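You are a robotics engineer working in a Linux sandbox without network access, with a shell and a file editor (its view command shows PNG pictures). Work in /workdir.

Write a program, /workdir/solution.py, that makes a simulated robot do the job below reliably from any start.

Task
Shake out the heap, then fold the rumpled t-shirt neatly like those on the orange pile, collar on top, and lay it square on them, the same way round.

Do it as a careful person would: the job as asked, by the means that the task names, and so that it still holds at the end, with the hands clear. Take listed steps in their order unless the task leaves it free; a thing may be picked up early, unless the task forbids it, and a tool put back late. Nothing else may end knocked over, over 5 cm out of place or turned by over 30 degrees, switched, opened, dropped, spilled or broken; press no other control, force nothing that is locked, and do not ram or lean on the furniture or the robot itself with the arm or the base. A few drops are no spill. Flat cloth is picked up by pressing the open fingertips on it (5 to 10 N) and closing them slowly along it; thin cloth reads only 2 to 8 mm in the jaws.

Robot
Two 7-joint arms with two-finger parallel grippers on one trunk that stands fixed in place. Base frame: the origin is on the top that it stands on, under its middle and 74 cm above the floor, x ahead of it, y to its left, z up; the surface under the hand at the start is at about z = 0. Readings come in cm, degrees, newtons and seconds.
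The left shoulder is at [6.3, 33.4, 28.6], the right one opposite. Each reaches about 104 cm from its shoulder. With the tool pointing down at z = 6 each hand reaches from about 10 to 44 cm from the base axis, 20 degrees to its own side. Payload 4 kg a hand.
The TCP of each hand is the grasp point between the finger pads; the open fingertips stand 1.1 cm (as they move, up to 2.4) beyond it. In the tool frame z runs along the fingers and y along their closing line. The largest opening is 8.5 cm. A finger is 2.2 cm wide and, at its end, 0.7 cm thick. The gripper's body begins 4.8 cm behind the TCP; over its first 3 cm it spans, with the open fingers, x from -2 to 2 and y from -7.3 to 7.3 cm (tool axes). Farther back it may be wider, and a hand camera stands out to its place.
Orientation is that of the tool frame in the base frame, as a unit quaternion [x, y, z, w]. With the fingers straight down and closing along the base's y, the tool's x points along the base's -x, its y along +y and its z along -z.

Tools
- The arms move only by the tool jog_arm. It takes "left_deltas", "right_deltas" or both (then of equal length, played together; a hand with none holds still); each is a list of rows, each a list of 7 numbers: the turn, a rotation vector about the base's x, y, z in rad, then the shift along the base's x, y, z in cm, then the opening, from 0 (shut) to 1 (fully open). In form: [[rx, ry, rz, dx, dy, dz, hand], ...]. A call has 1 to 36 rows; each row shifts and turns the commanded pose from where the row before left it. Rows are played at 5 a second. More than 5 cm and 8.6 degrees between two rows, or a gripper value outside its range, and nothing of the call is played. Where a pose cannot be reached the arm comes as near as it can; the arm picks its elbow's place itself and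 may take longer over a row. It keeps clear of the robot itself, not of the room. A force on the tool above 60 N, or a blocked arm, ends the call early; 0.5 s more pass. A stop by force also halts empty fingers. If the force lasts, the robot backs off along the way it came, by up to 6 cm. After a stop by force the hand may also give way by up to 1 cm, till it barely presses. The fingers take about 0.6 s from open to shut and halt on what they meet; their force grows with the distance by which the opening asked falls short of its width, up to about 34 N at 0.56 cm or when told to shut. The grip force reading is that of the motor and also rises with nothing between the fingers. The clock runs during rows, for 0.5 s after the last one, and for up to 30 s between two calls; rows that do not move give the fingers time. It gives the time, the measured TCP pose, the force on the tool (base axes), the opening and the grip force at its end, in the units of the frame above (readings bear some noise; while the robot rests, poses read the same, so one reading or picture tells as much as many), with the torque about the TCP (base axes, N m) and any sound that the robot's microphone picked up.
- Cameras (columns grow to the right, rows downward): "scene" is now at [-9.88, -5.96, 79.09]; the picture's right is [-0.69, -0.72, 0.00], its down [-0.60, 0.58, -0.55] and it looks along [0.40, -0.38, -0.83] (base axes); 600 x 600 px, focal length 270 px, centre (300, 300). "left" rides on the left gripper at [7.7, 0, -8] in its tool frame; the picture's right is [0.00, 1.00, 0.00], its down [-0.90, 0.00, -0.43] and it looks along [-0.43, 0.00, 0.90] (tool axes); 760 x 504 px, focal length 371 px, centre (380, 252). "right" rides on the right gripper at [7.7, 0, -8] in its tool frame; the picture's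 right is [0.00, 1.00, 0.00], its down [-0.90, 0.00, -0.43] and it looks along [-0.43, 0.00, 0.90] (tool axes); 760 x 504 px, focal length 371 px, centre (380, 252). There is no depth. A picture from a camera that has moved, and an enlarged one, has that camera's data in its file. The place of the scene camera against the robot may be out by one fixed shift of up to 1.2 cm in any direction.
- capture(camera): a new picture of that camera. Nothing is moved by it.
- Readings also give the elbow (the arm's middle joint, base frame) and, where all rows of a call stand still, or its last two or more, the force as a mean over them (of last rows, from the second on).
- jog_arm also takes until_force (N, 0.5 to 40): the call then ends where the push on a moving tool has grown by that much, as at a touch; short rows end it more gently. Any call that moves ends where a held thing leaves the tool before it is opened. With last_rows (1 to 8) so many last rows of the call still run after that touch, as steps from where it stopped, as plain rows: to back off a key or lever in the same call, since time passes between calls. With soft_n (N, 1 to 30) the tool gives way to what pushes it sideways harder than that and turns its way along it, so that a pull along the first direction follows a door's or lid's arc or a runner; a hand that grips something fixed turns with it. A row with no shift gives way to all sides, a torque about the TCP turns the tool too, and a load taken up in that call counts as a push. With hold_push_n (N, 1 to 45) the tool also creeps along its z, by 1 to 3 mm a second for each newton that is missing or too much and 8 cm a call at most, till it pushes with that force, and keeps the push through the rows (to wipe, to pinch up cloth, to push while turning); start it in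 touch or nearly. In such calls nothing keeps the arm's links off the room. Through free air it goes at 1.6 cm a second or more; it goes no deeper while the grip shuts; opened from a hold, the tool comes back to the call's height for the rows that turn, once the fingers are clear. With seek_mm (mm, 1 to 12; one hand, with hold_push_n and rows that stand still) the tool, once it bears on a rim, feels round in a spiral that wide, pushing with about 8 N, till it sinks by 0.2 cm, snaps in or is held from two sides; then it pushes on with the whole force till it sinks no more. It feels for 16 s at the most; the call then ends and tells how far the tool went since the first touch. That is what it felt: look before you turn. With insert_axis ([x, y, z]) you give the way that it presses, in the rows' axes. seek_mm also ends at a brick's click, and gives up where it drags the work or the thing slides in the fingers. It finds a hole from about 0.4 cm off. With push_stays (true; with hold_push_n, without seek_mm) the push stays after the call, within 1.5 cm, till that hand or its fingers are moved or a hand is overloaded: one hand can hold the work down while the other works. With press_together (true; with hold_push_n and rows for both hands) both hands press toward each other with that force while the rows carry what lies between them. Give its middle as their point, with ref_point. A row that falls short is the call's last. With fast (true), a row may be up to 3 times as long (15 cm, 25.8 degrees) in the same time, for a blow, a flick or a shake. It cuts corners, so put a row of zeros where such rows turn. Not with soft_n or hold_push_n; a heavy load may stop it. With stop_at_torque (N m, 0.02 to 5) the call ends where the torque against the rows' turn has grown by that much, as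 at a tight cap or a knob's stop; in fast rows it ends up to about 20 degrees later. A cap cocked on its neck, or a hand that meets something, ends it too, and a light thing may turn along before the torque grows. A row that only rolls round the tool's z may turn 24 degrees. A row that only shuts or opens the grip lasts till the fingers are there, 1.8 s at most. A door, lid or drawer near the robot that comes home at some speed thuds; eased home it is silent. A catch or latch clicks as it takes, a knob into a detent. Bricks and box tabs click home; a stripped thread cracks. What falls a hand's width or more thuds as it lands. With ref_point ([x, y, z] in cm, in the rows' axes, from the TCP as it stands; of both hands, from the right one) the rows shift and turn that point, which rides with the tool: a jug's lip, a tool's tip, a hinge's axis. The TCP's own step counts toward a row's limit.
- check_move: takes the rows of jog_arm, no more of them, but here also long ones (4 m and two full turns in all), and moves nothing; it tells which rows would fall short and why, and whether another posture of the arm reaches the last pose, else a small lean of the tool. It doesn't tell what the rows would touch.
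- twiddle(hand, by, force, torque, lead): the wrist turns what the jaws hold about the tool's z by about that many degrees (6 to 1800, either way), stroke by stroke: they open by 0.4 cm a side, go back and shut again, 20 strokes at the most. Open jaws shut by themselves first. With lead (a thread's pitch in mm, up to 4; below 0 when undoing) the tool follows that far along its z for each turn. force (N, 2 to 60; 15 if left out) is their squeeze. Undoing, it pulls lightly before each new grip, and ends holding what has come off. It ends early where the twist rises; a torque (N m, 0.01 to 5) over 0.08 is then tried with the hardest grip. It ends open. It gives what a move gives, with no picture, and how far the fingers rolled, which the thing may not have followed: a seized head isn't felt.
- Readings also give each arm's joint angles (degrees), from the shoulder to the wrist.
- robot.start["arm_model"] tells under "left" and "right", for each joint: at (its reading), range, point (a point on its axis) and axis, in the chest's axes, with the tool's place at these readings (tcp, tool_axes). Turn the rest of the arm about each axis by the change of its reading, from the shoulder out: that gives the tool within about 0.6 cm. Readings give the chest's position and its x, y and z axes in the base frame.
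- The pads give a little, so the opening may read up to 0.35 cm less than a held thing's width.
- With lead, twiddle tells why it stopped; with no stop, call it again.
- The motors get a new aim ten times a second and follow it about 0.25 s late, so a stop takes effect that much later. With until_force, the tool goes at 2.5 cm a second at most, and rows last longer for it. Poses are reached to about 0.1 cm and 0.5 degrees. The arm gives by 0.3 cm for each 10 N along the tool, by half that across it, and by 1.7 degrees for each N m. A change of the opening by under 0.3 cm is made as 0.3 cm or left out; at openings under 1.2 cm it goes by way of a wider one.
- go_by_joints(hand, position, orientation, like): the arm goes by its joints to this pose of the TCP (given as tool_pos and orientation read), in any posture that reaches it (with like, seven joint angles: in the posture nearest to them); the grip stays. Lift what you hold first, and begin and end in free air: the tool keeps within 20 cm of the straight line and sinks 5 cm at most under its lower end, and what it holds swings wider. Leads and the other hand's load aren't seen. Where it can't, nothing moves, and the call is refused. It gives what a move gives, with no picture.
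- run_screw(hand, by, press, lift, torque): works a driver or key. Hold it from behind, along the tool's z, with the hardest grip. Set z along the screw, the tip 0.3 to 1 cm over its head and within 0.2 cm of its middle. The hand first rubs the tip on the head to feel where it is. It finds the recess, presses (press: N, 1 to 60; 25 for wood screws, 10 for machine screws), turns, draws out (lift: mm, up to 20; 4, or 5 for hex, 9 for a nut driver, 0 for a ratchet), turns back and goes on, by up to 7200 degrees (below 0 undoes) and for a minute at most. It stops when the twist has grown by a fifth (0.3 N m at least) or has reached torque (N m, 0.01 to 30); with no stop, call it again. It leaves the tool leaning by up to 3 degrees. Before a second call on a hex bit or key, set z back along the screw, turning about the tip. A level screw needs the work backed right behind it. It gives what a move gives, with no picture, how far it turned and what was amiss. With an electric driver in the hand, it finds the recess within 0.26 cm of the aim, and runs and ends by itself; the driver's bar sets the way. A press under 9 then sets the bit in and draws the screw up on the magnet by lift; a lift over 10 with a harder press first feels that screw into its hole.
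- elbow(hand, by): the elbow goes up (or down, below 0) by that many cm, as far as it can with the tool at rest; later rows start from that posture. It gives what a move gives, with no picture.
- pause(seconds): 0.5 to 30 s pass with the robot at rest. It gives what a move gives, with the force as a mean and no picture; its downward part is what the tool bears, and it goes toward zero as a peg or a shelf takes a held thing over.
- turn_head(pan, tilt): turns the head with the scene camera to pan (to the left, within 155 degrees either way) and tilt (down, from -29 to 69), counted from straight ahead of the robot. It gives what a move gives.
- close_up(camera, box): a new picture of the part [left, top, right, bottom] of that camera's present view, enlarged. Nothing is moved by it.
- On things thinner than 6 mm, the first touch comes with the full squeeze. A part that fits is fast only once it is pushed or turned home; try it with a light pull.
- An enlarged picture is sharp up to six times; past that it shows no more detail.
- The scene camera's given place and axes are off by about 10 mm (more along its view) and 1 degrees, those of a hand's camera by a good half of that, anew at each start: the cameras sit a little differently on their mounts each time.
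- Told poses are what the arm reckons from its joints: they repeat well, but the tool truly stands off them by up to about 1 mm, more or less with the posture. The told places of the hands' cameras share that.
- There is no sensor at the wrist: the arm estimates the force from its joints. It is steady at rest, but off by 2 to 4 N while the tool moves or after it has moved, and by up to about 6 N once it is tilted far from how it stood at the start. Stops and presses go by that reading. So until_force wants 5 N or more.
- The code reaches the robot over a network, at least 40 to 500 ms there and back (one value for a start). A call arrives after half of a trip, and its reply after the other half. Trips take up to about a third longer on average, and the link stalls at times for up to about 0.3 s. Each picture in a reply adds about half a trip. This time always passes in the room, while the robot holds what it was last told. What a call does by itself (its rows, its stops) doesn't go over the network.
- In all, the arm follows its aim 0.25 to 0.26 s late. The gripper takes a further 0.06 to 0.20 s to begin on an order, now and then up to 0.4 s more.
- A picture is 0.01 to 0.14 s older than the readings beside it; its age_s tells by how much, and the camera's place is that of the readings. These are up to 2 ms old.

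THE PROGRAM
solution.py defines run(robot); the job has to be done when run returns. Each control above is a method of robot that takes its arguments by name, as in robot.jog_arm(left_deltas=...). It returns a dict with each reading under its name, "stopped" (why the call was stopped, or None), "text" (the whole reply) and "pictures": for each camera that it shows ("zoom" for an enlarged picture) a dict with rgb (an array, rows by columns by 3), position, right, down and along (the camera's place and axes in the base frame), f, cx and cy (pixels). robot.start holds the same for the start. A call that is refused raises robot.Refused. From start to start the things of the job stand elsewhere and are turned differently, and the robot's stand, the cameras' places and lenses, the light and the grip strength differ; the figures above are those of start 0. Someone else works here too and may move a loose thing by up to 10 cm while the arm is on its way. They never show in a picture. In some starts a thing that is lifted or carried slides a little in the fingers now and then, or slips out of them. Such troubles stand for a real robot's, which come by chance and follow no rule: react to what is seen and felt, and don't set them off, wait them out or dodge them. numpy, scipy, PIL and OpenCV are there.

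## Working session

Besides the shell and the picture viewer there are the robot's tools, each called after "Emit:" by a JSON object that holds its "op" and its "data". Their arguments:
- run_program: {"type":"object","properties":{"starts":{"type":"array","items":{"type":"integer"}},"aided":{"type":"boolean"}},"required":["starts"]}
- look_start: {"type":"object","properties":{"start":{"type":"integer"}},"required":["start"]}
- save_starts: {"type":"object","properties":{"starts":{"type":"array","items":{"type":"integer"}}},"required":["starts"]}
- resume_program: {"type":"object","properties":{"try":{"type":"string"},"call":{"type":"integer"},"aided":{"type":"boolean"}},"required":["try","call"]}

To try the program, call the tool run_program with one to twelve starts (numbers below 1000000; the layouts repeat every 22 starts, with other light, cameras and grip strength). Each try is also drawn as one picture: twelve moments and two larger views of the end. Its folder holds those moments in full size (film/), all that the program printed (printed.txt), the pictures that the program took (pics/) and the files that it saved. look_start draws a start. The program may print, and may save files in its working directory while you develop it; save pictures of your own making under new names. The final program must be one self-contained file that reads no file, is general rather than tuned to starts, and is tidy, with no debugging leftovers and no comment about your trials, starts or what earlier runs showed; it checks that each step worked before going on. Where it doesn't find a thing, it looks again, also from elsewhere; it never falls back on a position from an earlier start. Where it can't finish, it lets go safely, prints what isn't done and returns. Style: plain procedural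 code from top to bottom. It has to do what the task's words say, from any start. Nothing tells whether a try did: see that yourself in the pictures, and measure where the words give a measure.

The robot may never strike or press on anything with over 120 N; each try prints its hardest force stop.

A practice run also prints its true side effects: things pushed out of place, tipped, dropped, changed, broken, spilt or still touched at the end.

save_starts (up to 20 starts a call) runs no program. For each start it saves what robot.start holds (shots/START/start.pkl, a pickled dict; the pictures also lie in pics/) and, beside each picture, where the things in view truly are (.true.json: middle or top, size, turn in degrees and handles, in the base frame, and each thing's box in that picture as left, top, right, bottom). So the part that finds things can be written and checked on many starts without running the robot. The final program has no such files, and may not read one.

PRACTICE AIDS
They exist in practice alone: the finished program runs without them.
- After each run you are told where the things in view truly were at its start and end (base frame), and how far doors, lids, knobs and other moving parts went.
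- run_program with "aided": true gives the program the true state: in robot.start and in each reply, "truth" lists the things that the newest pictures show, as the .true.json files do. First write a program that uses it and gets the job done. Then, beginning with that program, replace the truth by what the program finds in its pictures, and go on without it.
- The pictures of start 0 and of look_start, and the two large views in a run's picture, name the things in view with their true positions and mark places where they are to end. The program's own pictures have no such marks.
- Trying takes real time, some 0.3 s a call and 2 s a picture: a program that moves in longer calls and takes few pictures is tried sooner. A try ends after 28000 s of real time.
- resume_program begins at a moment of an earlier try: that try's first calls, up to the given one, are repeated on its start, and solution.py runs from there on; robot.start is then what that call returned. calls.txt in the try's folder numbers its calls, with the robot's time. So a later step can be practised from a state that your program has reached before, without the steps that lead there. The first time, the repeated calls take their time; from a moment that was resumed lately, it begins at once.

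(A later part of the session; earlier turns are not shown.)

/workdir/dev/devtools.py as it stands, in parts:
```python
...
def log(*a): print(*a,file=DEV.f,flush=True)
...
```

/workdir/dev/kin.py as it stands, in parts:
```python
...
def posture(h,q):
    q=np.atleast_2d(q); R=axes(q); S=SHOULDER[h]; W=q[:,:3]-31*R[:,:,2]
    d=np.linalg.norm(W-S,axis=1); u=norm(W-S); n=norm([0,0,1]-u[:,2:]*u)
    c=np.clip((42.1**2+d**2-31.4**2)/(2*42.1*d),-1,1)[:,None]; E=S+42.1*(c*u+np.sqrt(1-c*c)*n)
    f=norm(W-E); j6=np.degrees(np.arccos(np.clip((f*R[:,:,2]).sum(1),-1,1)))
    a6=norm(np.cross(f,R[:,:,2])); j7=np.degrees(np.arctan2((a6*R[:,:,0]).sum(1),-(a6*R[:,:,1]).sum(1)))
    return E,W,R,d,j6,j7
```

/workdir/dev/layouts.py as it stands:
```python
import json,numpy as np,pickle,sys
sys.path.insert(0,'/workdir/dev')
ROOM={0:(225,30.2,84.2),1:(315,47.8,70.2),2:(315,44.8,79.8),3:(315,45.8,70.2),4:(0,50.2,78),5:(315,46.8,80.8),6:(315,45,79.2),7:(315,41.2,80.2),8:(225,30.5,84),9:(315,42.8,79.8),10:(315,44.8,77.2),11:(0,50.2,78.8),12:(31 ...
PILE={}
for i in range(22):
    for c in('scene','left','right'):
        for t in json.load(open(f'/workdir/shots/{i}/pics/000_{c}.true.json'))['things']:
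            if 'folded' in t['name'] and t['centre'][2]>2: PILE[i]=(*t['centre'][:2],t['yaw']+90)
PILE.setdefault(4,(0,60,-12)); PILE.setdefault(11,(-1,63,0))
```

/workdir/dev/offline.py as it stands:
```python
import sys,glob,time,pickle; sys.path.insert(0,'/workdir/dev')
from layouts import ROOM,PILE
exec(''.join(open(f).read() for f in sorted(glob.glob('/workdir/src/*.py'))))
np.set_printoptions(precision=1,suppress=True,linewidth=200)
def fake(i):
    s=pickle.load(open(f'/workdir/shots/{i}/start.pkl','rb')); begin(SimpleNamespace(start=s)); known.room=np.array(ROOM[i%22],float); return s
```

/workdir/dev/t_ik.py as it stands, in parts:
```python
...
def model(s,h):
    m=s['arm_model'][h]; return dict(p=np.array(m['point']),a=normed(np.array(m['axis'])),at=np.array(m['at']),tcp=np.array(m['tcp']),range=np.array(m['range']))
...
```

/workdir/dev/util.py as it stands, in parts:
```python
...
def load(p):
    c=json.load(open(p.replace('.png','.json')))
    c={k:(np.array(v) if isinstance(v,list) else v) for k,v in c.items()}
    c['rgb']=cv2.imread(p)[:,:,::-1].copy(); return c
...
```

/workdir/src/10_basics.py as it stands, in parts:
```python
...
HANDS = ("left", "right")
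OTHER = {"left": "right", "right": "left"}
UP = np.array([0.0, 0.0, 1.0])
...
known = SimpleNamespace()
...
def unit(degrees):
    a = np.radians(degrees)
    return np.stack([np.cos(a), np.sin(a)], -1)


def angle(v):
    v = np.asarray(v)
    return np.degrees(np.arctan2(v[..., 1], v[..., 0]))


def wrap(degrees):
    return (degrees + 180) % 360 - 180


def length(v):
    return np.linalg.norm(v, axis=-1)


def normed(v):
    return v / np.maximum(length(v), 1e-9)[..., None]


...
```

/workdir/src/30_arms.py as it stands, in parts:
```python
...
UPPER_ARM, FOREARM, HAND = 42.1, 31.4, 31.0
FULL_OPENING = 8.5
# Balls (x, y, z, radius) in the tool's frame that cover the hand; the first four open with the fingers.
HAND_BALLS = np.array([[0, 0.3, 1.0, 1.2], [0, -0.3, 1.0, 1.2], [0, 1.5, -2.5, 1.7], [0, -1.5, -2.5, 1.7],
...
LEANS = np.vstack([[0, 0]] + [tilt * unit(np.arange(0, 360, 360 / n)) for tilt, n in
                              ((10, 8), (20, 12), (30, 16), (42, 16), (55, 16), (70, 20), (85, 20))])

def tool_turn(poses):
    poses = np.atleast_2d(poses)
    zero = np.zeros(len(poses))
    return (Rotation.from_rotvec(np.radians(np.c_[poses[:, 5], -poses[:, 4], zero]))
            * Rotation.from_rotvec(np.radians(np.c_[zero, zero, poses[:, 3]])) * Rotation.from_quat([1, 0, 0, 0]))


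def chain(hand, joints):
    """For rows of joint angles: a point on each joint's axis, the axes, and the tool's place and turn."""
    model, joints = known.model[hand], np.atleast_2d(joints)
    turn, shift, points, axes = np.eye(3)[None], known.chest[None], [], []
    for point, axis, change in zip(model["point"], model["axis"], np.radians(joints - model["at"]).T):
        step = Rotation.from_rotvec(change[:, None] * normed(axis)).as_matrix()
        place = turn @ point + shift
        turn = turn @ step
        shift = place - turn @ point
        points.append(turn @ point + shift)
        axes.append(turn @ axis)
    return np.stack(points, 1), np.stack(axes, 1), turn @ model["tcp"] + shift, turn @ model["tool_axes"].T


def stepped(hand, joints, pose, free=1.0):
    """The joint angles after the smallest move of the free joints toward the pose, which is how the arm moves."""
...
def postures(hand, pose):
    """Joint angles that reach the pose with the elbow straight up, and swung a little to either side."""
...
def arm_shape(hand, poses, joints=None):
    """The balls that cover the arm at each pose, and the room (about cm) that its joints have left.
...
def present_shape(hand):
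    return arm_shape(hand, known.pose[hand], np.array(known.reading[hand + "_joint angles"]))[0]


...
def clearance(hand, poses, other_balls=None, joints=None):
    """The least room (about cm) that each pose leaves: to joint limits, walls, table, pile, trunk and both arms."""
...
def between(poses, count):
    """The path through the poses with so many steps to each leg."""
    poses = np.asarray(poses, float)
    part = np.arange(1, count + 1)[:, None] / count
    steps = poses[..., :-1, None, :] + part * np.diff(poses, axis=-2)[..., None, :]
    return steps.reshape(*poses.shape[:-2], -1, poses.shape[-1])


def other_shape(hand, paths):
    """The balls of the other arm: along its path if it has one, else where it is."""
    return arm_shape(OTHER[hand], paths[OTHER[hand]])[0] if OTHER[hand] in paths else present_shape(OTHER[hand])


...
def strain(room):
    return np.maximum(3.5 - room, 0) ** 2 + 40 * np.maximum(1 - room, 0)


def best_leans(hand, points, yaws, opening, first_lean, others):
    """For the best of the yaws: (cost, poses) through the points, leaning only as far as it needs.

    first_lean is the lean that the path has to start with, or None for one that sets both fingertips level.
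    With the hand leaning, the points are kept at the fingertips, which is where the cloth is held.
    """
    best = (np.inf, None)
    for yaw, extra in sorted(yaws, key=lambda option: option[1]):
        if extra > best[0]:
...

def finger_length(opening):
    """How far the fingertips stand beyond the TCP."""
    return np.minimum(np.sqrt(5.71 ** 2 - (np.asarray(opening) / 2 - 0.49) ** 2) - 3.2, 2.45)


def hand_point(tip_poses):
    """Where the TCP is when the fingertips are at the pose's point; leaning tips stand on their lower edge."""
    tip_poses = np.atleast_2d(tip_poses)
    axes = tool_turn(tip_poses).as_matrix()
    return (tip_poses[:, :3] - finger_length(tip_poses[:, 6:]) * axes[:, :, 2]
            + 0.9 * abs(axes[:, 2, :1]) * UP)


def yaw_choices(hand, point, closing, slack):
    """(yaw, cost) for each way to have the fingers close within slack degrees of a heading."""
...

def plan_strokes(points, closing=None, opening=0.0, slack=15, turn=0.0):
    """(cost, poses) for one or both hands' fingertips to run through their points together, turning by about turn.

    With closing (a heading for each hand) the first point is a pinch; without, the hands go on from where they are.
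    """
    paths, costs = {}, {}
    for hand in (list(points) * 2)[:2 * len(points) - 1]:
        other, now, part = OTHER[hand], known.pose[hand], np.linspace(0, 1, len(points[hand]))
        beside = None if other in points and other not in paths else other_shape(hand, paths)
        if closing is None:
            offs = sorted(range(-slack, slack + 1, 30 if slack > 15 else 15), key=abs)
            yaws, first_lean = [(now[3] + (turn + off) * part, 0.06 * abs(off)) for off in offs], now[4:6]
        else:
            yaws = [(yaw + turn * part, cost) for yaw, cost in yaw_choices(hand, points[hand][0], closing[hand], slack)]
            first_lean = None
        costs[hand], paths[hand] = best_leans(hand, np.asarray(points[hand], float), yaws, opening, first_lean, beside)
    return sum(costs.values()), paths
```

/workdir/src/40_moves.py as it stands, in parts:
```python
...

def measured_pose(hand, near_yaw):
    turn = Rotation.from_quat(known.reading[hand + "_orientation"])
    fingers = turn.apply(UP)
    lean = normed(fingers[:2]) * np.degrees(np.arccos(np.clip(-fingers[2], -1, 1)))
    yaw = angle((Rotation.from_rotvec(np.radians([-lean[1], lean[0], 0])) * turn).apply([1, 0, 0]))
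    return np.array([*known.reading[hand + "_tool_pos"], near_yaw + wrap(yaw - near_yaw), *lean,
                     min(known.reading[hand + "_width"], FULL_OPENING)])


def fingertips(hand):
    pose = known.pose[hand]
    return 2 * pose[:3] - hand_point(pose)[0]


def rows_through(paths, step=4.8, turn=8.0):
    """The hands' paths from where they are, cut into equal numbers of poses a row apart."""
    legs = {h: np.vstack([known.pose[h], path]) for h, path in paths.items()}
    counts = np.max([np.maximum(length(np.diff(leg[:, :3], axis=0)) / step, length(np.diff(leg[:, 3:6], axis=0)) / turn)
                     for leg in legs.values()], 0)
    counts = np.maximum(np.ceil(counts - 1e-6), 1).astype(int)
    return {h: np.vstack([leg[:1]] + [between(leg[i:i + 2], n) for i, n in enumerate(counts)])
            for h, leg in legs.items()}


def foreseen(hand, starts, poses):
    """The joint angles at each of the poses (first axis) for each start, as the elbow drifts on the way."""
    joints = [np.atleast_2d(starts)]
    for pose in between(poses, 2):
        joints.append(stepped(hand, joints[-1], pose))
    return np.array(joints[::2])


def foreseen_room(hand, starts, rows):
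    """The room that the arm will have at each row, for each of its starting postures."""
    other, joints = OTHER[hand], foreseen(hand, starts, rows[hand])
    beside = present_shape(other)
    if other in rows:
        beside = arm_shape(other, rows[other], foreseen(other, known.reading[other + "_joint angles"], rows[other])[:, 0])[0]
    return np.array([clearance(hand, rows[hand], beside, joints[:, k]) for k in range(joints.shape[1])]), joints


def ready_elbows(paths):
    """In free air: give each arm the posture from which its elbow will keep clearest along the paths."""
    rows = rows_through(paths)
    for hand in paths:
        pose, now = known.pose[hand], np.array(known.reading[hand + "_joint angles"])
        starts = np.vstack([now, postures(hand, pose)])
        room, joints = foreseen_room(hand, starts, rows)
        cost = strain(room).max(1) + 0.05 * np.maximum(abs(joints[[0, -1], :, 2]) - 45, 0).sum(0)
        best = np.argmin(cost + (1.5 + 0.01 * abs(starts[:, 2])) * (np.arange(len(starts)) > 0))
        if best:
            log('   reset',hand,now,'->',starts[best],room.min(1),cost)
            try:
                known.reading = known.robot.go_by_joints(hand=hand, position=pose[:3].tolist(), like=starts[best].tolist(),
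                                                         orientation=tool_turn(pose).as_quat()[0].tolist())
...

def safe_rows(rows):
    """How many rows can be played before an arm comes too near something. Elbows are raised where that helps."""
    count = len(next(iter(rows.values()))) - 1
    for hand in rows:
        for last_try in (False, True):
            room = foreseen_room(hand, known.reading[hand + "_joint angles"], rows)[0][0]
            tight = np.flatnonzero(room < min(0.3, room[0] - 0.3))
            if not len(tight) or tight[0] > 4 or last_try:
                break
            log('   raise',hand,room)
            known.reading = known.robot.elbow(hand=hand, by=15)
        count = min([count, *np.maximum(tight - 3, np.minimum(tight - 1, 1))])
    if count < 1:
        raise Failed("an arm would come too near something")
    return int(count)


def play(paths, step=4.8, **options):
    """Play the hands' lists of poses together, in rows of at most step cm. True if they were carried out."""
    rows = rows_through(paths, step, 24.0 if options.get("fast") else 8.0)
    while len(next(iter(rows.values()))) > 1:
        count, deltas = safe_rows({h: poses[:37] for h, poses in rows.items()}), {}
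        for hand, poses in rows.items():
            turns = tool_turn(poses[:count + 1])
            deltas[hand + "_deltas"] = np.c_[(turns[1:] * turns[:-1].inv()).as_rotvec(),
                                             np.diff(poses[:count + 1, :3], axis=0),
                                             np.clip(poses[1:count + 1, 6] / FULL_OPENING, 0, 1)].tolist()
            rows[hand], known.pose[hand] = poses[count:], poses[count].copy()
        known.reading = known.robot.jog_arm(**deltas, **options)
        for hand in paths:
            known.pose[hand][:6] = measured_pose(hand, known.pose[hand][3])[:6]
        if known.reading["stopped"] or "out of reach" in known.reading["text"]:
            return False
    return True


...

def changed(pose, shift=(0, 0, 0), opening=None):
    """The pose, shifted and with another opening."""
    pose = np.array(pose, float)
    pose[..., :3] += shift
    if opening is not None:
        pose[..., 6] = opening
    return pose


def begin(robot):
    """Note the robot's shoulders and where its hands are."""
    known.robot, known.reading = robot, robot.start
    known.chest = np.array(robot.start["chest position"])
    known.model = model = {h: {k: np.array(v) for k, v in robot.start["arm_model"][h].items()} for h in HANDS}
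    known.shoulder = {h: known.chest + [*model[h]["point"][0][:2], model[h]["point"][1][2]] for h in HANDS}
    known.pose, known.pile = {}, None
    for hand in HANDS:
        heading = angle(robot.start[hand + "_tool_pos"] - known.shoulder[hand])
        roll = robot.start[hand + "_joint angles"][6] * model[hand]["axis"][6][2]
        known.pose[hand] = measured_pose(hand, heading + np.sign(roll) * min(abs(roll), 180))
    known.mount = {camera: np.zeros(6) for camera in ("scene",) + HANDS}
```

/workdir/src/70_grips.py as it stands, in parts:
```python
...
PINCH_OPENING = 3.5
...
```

View /tmp/m.png

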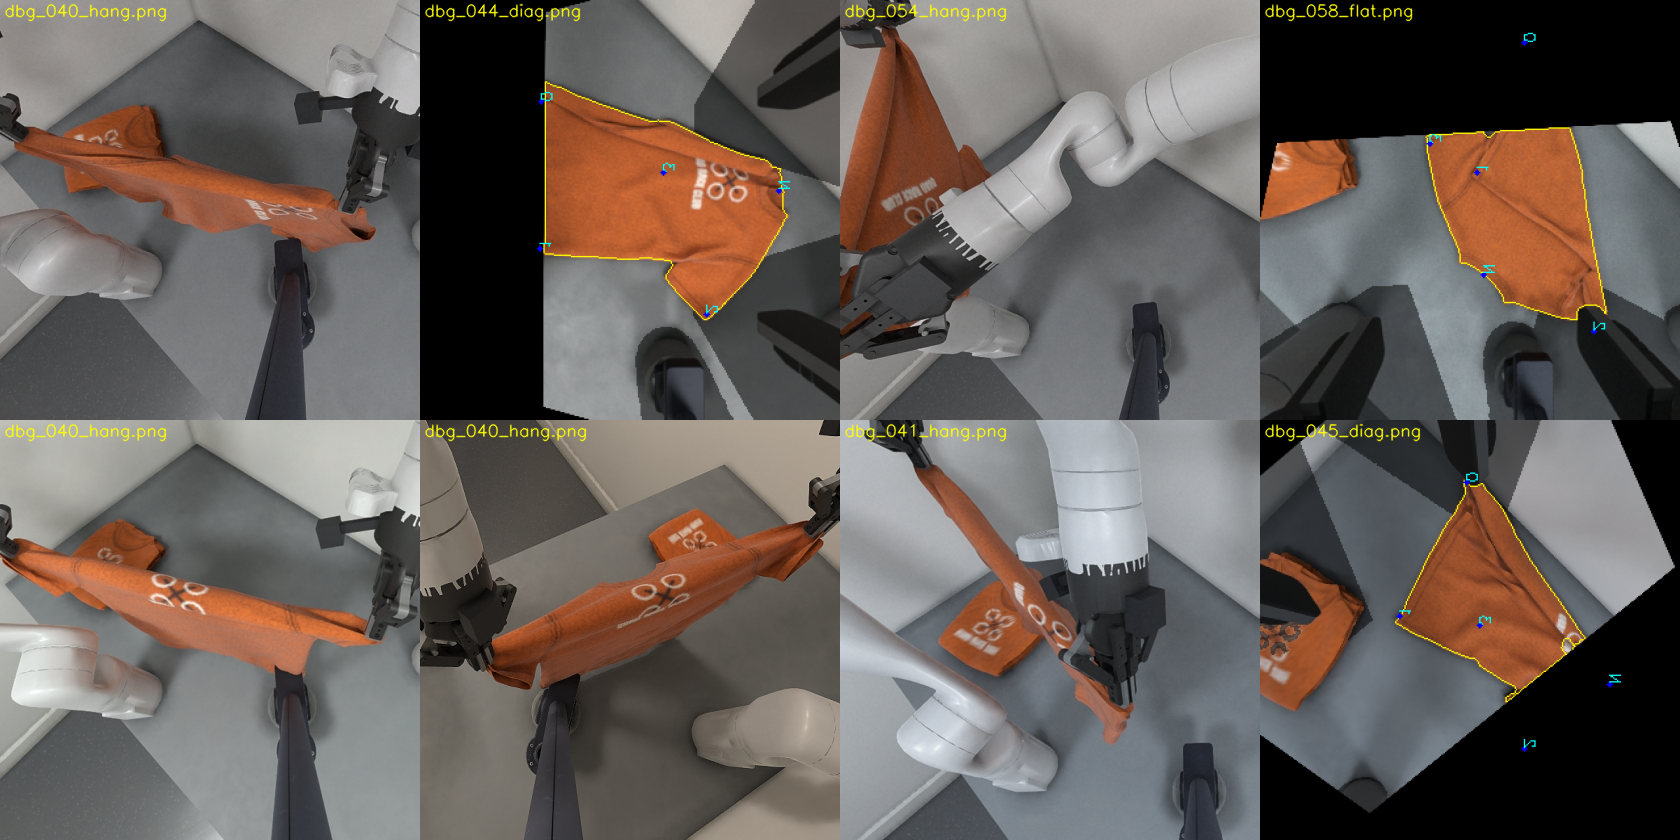

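```bash
cd /workdir && python3 - <<'EOF'
import re
p='src/30_arms.py'; s=open(p).read()
s=s.replace('''def chain(hand, joints):''','''def poses_of(places, turns, opening):
    """Poses for the TCP's places and the tool's turns."""
    fingers = turns.apply(UP).reshape(-1, 3)
    lean = normed(fingers[:, :2]) * np.degrees(np.arccos(np.clip(-fingers[:, 2:], -1, 1)))
    upright = Rotation.from_rotvec(np.radians(np.c_[-lean[:, 1], lean[:, 0], 0 * lean[:, 0]])) * turns
    return np.c_[np.reshape(places, (-1, 3)), angle(upright.apply([1, 0, 0])), lean, np.full(len(lean), opening)]


def chain(hand, joints):''')
i=s.index('def best_leans'); j=s.index('def finger_length')
s=s[:i]+'''def best_leans(hand, points, yaws, first_lean, others):
    """For the best of the yaws: (cost, poses) with the shut fingertips at the points, leaning only as needed.

    first_lean is the lean that the path starts with, or None for a pinch, which needs both fingertips level.
    """
    best = (np.inf, None)
    for yaw, extra in sorted(yaws, key=lambda option: option[1]):
        if extra > best[0]:
            break
        first = np.arange(-40, 41, 10)[:, None] * unit(yaw[0]) if first_lean is None else np.array([first_lean])
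        total, before, came, stages = np.zeros(len(first)), first, [], []
        for i, point in enumerate(points):
            leans = np.vstack([first, LEANS[length(LEANS) < 45 + 1.5 * point[2]]]) if i else first
            poses = np.c_[np.tile([*point, yaw[i]], (len(leans), 1)), leans, np.zeros(len(leans))]
            poses[:, :3] = hand_point(poses)
            opening = 2 * PINCH_OPENING if first_lean is None and not i else 0
            room = clearance(hand, changed(poses, opening=opening), None if others is None else others[i % len(others)])
            change = length(leans[:, None] - before[None])
            ways = total + 0.12 * change + 0.002 * change ** 2
            came.append(ways.argmin(1))
            total, before = ways.min(1) + strain(room) + (0.02 if i else 0.08) * length(leans), leans
            stages.append(poses)
            if total.min() + extra > best[0]:
                break
        else:
            picks = [int(total.argmin())]
            for step in came[:0:-1]:
                picks.insert(0, step[picks[0]])
            best = total.min() + extra, np.array([stage[k] for stage, k in zip(stages, picks)])
    return best


'''+s[j:]
i=s.index('def plan_strokes')
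s=s[:i]+'''def plan_strokes(points, closing=None, slack=15, turn=0.0):
    """(cost, poses) for one or both hands' fingertips to run through their points together.

    The hands turn by about turn (in all, or up to each point). With closing (a heading for each hand) the first
    point is a pinch; without, the hands go on from where they are.
    """
    paths, costs = {}, {}
    for hand in (list(points) * 2)[:2 * len(points) - 1]:
        other, now, part = OTHER[hand], known.pose[hand], np.linspace(0, 1, len(points[hand]))
        turns = turn * part if np.isscalar(turn) else np.asarray(turn)
        beside = other_shape(hand, paths) if other in paths or (other not in points and closing is None) else None
        if closing is None:
            offs = sorted(range(-slack, slack + 1, 30 if slack > 15 else 15), key=abs)
            yaws, first_lean = [(now[3] + turns + off * part, 0.06 * abs(off)) for off in offs], now[4:6]
        else:
            yaws = [(yaw + turns, cost) for yaw, cost in yaw_choices(hand, points[hand][0], closing[hand], slack)]
            first_lean = None
        costs[hand], paths[hand] = best_leans(hand, np.asarray(points[hand], float), yaws, first_lean, beside)
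    return sum(costs.values()), paths
'''
s=s.replace("FULL_OPENING = 8.5\n","FULL_OPENING, PINCH_OPENING = 8.5, 3.5\n")
s=s.replace('''def tool_turn(poses):''','''def changed(pose, shift=(0, 0, 0), opening=None):
    """The pose, shifted and with another opening."""
    pose = np.array(pose, float)
    pose[..., :3] += shift
    if opening is not None:
        pose[..., 6] = opening
    return pose


def tool_turn(poses):''')
open(p,'w').write(s)

p='src/40_moves.py'; s=open(p).read()
i=s.index('def measured_pose'); j=s.index('def fingertips')
s=s[:i]+'''def measured_pose(hand, near_yaw):
    pose = poses_of(known.reading[hand + "_tool_pos"], Rotation.from_quat(known.reading[hand + "_orientation"]),
                    min(known.reading[hand + "_width"], FULL_OPENING))[0]
    pose[3] = near_yaw + wrap(pose[3] - near_yaw)
    return pose


def joints_now(hand):
    return np.array(known.reading[hand + "_joint angles"])


'''+s[j:]
i=s.index('def rows_through'); j=s.index('def safe_rows')
s=s[:i]+'''def rows_through(paths, step=4.8, turn=8.0):
    """The hands' paths, cut into equal numbers of poses a row apart."""
    counts = np.max([np.maximum(length(np.diff(path[:, :3], axis=0)) / step, length(np.diff(path[:, 3:6], axis=0)) / turn)
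                     for path in paths.values()], 0)
    counts = np.maximum(np.ceil(counts - 1e-6), 1).astype(int)
    return {h: np.vstack([path[:1]] + [between(path[i:i + 2], n) for i, n in enumerate(counts)])
            for h, path in paths.items()}


def from_here(paths):
    return {h: np.vstack([known.pose[h], path]) for h, path in paths.items()}


def foreseen(hand, starts, poses):
    """The joint angles at each of the poses (first axis) for each start, as the elbow drifts on the way."""
    joints = [np.atleast_2d(starts)]
    for pose in between(poses, 2):
        joints.append(stepped(hand, joints[-1], pose))
    return np.array(joints[::2])


def foreseen_room(hand, starts, rows):
    """The room that the arm will have at each row, for each of its starting postures, and its joint angles."""
    other, joints = OTHER[hand], foreseen(hand, starts, rows[hand])
    beside = present_shape(other)
    if other in rows:
        beside = arm_shape(other, rows[other], foreseen(other, joints_now(other), rows[other])[:, 0])[0]
    return np.array([clearance(hand, rows[hand], beside, joints[:, k]) for k in range(joints.shape[1])]), joints


def swing_room(hand, posture):
    """The room that the arm has while its joints go straight to the posture."""
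    joints = between([joints_now(hand), posture], 12)
    places, turns = chain(hand, joints)[2:]
    poses = poses_of(places, Rotation.from_matrix(turns), known.pose[hand][6])
    return min(clearance(hand, poses, present_shape(OTHER[hand]), joints).min(), places[:, 2].min() - 6)


def ready_elbows(paths):
    """In free air: give each arm the posture from which its elbow will keep clearest along the paths."""
    rows = rows_through(from_here(paths))
    for hand in paths:
        pose = known.pose[hand]
        starts = np.vstack([joints_now(hand)] + [p for p in postures(hand, pose) if swing_room(hand, p) > 1])
        room, joints = foreseen_room(hand, starts, rows)
        cost = strain(room).max(1) + 0.05 * np.maximum(abs(joints[[0, -1], :, 2]) - 45, 0).sum(0)
        best = np.argmin(cost + (1.5 + 0.01 * abs(starts[:, 2])) * (np.arange(len(starts)) > 0))
        if best:
            log('   reset',hand,starts[0],'->',starts[best],room.min(1),cost)
            try:
                known.reading = known.robot.go_by_joints(hand=hand, position=pose[:3].tolist(), like=starts[best].tolist(),
                                                         orientation=tool_turn(pose).as_quat()[0].tolist())
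            except known.robot.Refused as e:
                log('   refused',e)
                continue
            pose[:6] = measured_pose(hand, pose[3])[:6]


'''+s[j:]
s=s.replace('known.reading[hand + "_joint angles"], rows)[0][0]','joints_now(hand), rows)[0][0]')
s=s.replace('rows = rows_through(paths, step, 24.0','rows = rows_through(from_here(paths), step, 24.0')
i=s.index('def changed'); j=s.index('def begin')
s=s[:i]+s[j:]
s=s.replace('''        heading = angle(robot.start[hand + "_tool_pos"] - known.shoulder[hand])
        roll = robot.start[hand + "_joint angles"][6] * model[hand]["axis"][6][2]
        known.pose[hand] = measured_pose(hand, heading + np.sign(roll) * min(abs(roll), 180))
''','''        known.pose[hand] = measured_pose(hand, angle(robot.start[hand + "_tool_pos"] - known.shoulder[hand]))
''')
open(p,'w').write(s)
EOF
python3 - <<'EOF'
exec(open('/workdir/dev/offline.py').read())
for i in range(24):
    s=fake(i)
    print(i,[(int(known.pose[h][3]-angle(known.pose[h][:3]-known.shoulder[h])),[int(v) for v in joints_now(h)], round(float(clearance(h,known.pose[h],present_shape(OTHER[h]),joints_now(h))[0]),1),[round(float(swing_room(h,p))) for p in postures(h,known.pose[h])]) for h in HANDS])
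print(known.model['left']['range'].T)
for i in (0,20):
    tr=pickle.load(open(f'/workdir/runs/009_start{i}/view_044_diag.pkl','rb'))[4]; c=np.array(tr['own_corners'])
    print(np.cross(c[1]-c[0],c[2]+c[3]-c[0]-c[1])[2], tr.keys())
EOF
```

```text
0 [(-133, [38, 39, -21, 40, 13, 101, 127], 5.2, [5, 5, 5, 5, 4]), (-147, [-12, 16, 27, 87, -7, 77, -139], 8.2, [6, 2, 8, -1, 8])]
1 [(170, [8, 17, 24, 88, -7, 75, -162], 0.8, [1, -1, 1, -3, 1]), (137, [37, 17, -6, 89, 2, 72, 135], 10.5, [11, 8, 10, 4, 8])]
2 [(175, [-47, 31, -67, 91, 29, 77, 155], 6.4, [0, -2, 2, -5, 4]), (138, [34, 15, -9, 86, 2, 78, 136], 7.1, [7, 5, 7, 2, 8])]
3 [(-165, [0, 4, -15, 93, 1, 81, 163], 3.7, [3, 4, 3, 4, 2]), (138, [32, 15, -11, 87, 3, 78, 136], 7.8, [8, 6, 8, 3, 8])]
4 [(142, [-25, 15, 16, 88, -4, 76, -137], 4.1, [4, 4, 4, 3, 4]), (132, [47, 22, 0, 80, 0, 77, 132], 5.6, [6, 6, 5, 5, 5])]
5 [(169, [21, 12, 40, 92, -8, 77, -159], 5.2, [2, 0, 3, -2, 5]), (134, [46, 19, 0, 70, 0, 89, 134], 9.0, [9, 8, 9, 4, 8])]
6 [(165, [13, 25, 45, 77, -18, 83, -149], 4.0, [3, 1, 4, -2, 4]), (133, [47, 20, 0, 69, 0, 89, 133], 9.2, [9, 6, 9, 3, 8])]
7 [(173, [106, -31, 79, 99, 30, 87, 149], 8.4, [1, 0, 1, -1, 2]), (132, [47, 21, 1, 78, 0, 79, 133], 6.3, [6, 2, 7, -2, 7])]
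8 [(-133, [37, 39, -22, 52, 14, 90, 125], 8.9, [9, 9, 9, 8, 6]), (-157, [26, 13, 62, 91, -12, 82, -143], 10.7, [6, 4, 7, 2, 8])]
9 [(172, [19, 23, 41, 79, -15, 82, -158], 5.4, [1, -1, 3, -4, 5]), (137, [36, 16, -8, 84, 2, 79, 135], 5.4, [5, 4, 6, 0, 6])]
10 [(163, [0, 12, 21, 81, -4, 86, -159], 5.3, [4, 2, 5, 0, 5]), (136, [38, 17, -5, 88, 1, 74, 135], 7.7, [8, 5, 8, 1, 8])]
11 [(160, [7, 12, 34, 91, -6, 78, -152], 0.5, [0, 0, 0, -1, 0]), (128, [54, 27, 4, 72, -2, 80, 130], 6.2, [6, 6, 6, 6, 4])]
12 [(-176, [-40, 20, -62, 85, 18, 84, 158], 5.6, [-1, 1, -2, 3, -3]), (148, [17, 22, -21, 78, 8, 81, 141], 0.5, [1, 1, 1, -1, 0])]
13 [(174, [26, 23, 46, 90, -17, 73, -157], 5.9, [0, -2, 2, -5, 5]), (145, [21, 27, -21, 80, 9, 74, 137], 1.6, [2, 2, 2, -3, 1])]
14 [(-138, [40, 32, -3, 49, 1, 98, 137], 6.3, [6, 6, 6, 5, 5]), (-159, [27, 7, 55, 101, -6, 74, -150], 8.2, [5, 4, 6, 2, 7])]
15 [(169, [32, 18, 57, 97, -16, 73, -151], 7.9, [2, 0, 4, -2, 6]), (134, [46, 19, 1, 77, 0, 82, 135], 9.0, [9, 5, 9, 1, 8])]
16 [(168, [32, 22, 65, 84, -20, 85, -147], 9.3, [2, 0, 4, -2, 6]), (135, [41, 18, -3, 84, 1, 77, 134], 8.4, [8, 6, 9, 2, 8])]
17 [(165, [8, 15, 30, 94, -8, 71, -156], 5.5, [3, 1, 5, -1, 5]), (137, [42, 16, 0, 80, 0, 84, 137], 9.0, [9, 6, 9, 3, 9])]
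18 [(-140, [39, 46, 1, 40, 0, 93, 141], 7.8, [8, 8, 8, 7, 7]), (-162, [40, 22, 80, 97, -22, 79, -135], 12.4, [4, 3, 6, 1, 7])]
19 [(162, [25, 25, 64, 90, -23, 78, -138], 7.5, [4, 2, 6, 0, 7]), (133, [45, 20, 0, 79, 0, 79, 133], 9.8, [10, 6, 10, 2, 7])]
20 [(176, [111, -27, 87, 99, 28, 82, 152], 7.6, [0, -1, 1, -3, 2]), (138, [33, 15, -10, 86, 2, 79, 136], 7.2, [7, 6, 8, 2, 8])]
21 [(174, [114, -44, 71, 101, 41, 94, 134], 7.6, [0, -1, 1, -2, 2]), (137, [35, 16, -8, 81, 2, 82, 135], 7.7, [8, 6, 8, 2, 8])]
22 [(-137, [44, 33, 3, 48, -2, 98, 138], 6.1, [6, 6, 6, 5, 5]), (-157, [16, 15, 53, 82, -12, 88, -143], 9.5, [6, 4, 7, 2, 9])]
23 [(176, [111, -26, 87, 97, 27, 84, 153], 7.3, [0, -1, 0, -3, 1]), (136, [39, 17, -5, 84, 1, 78, 135], 11.0, [11, 9, 11, 5, 9])]
[[-175. -126. -175.    2. -175. -117. -175.]
 [ 175.  126.  175.  145.  175.  117.  175.]]
2434.4700000000003 dict_keys(['name', 'centre', 'corners', 'top_z', 'own_corners', 'lies_open', 'neck'])
2383.0499999999993 dict_keys(['name', 'centre', 'corners', 'top_z', 'own_corners', 'lies_open', 'neck'])
```

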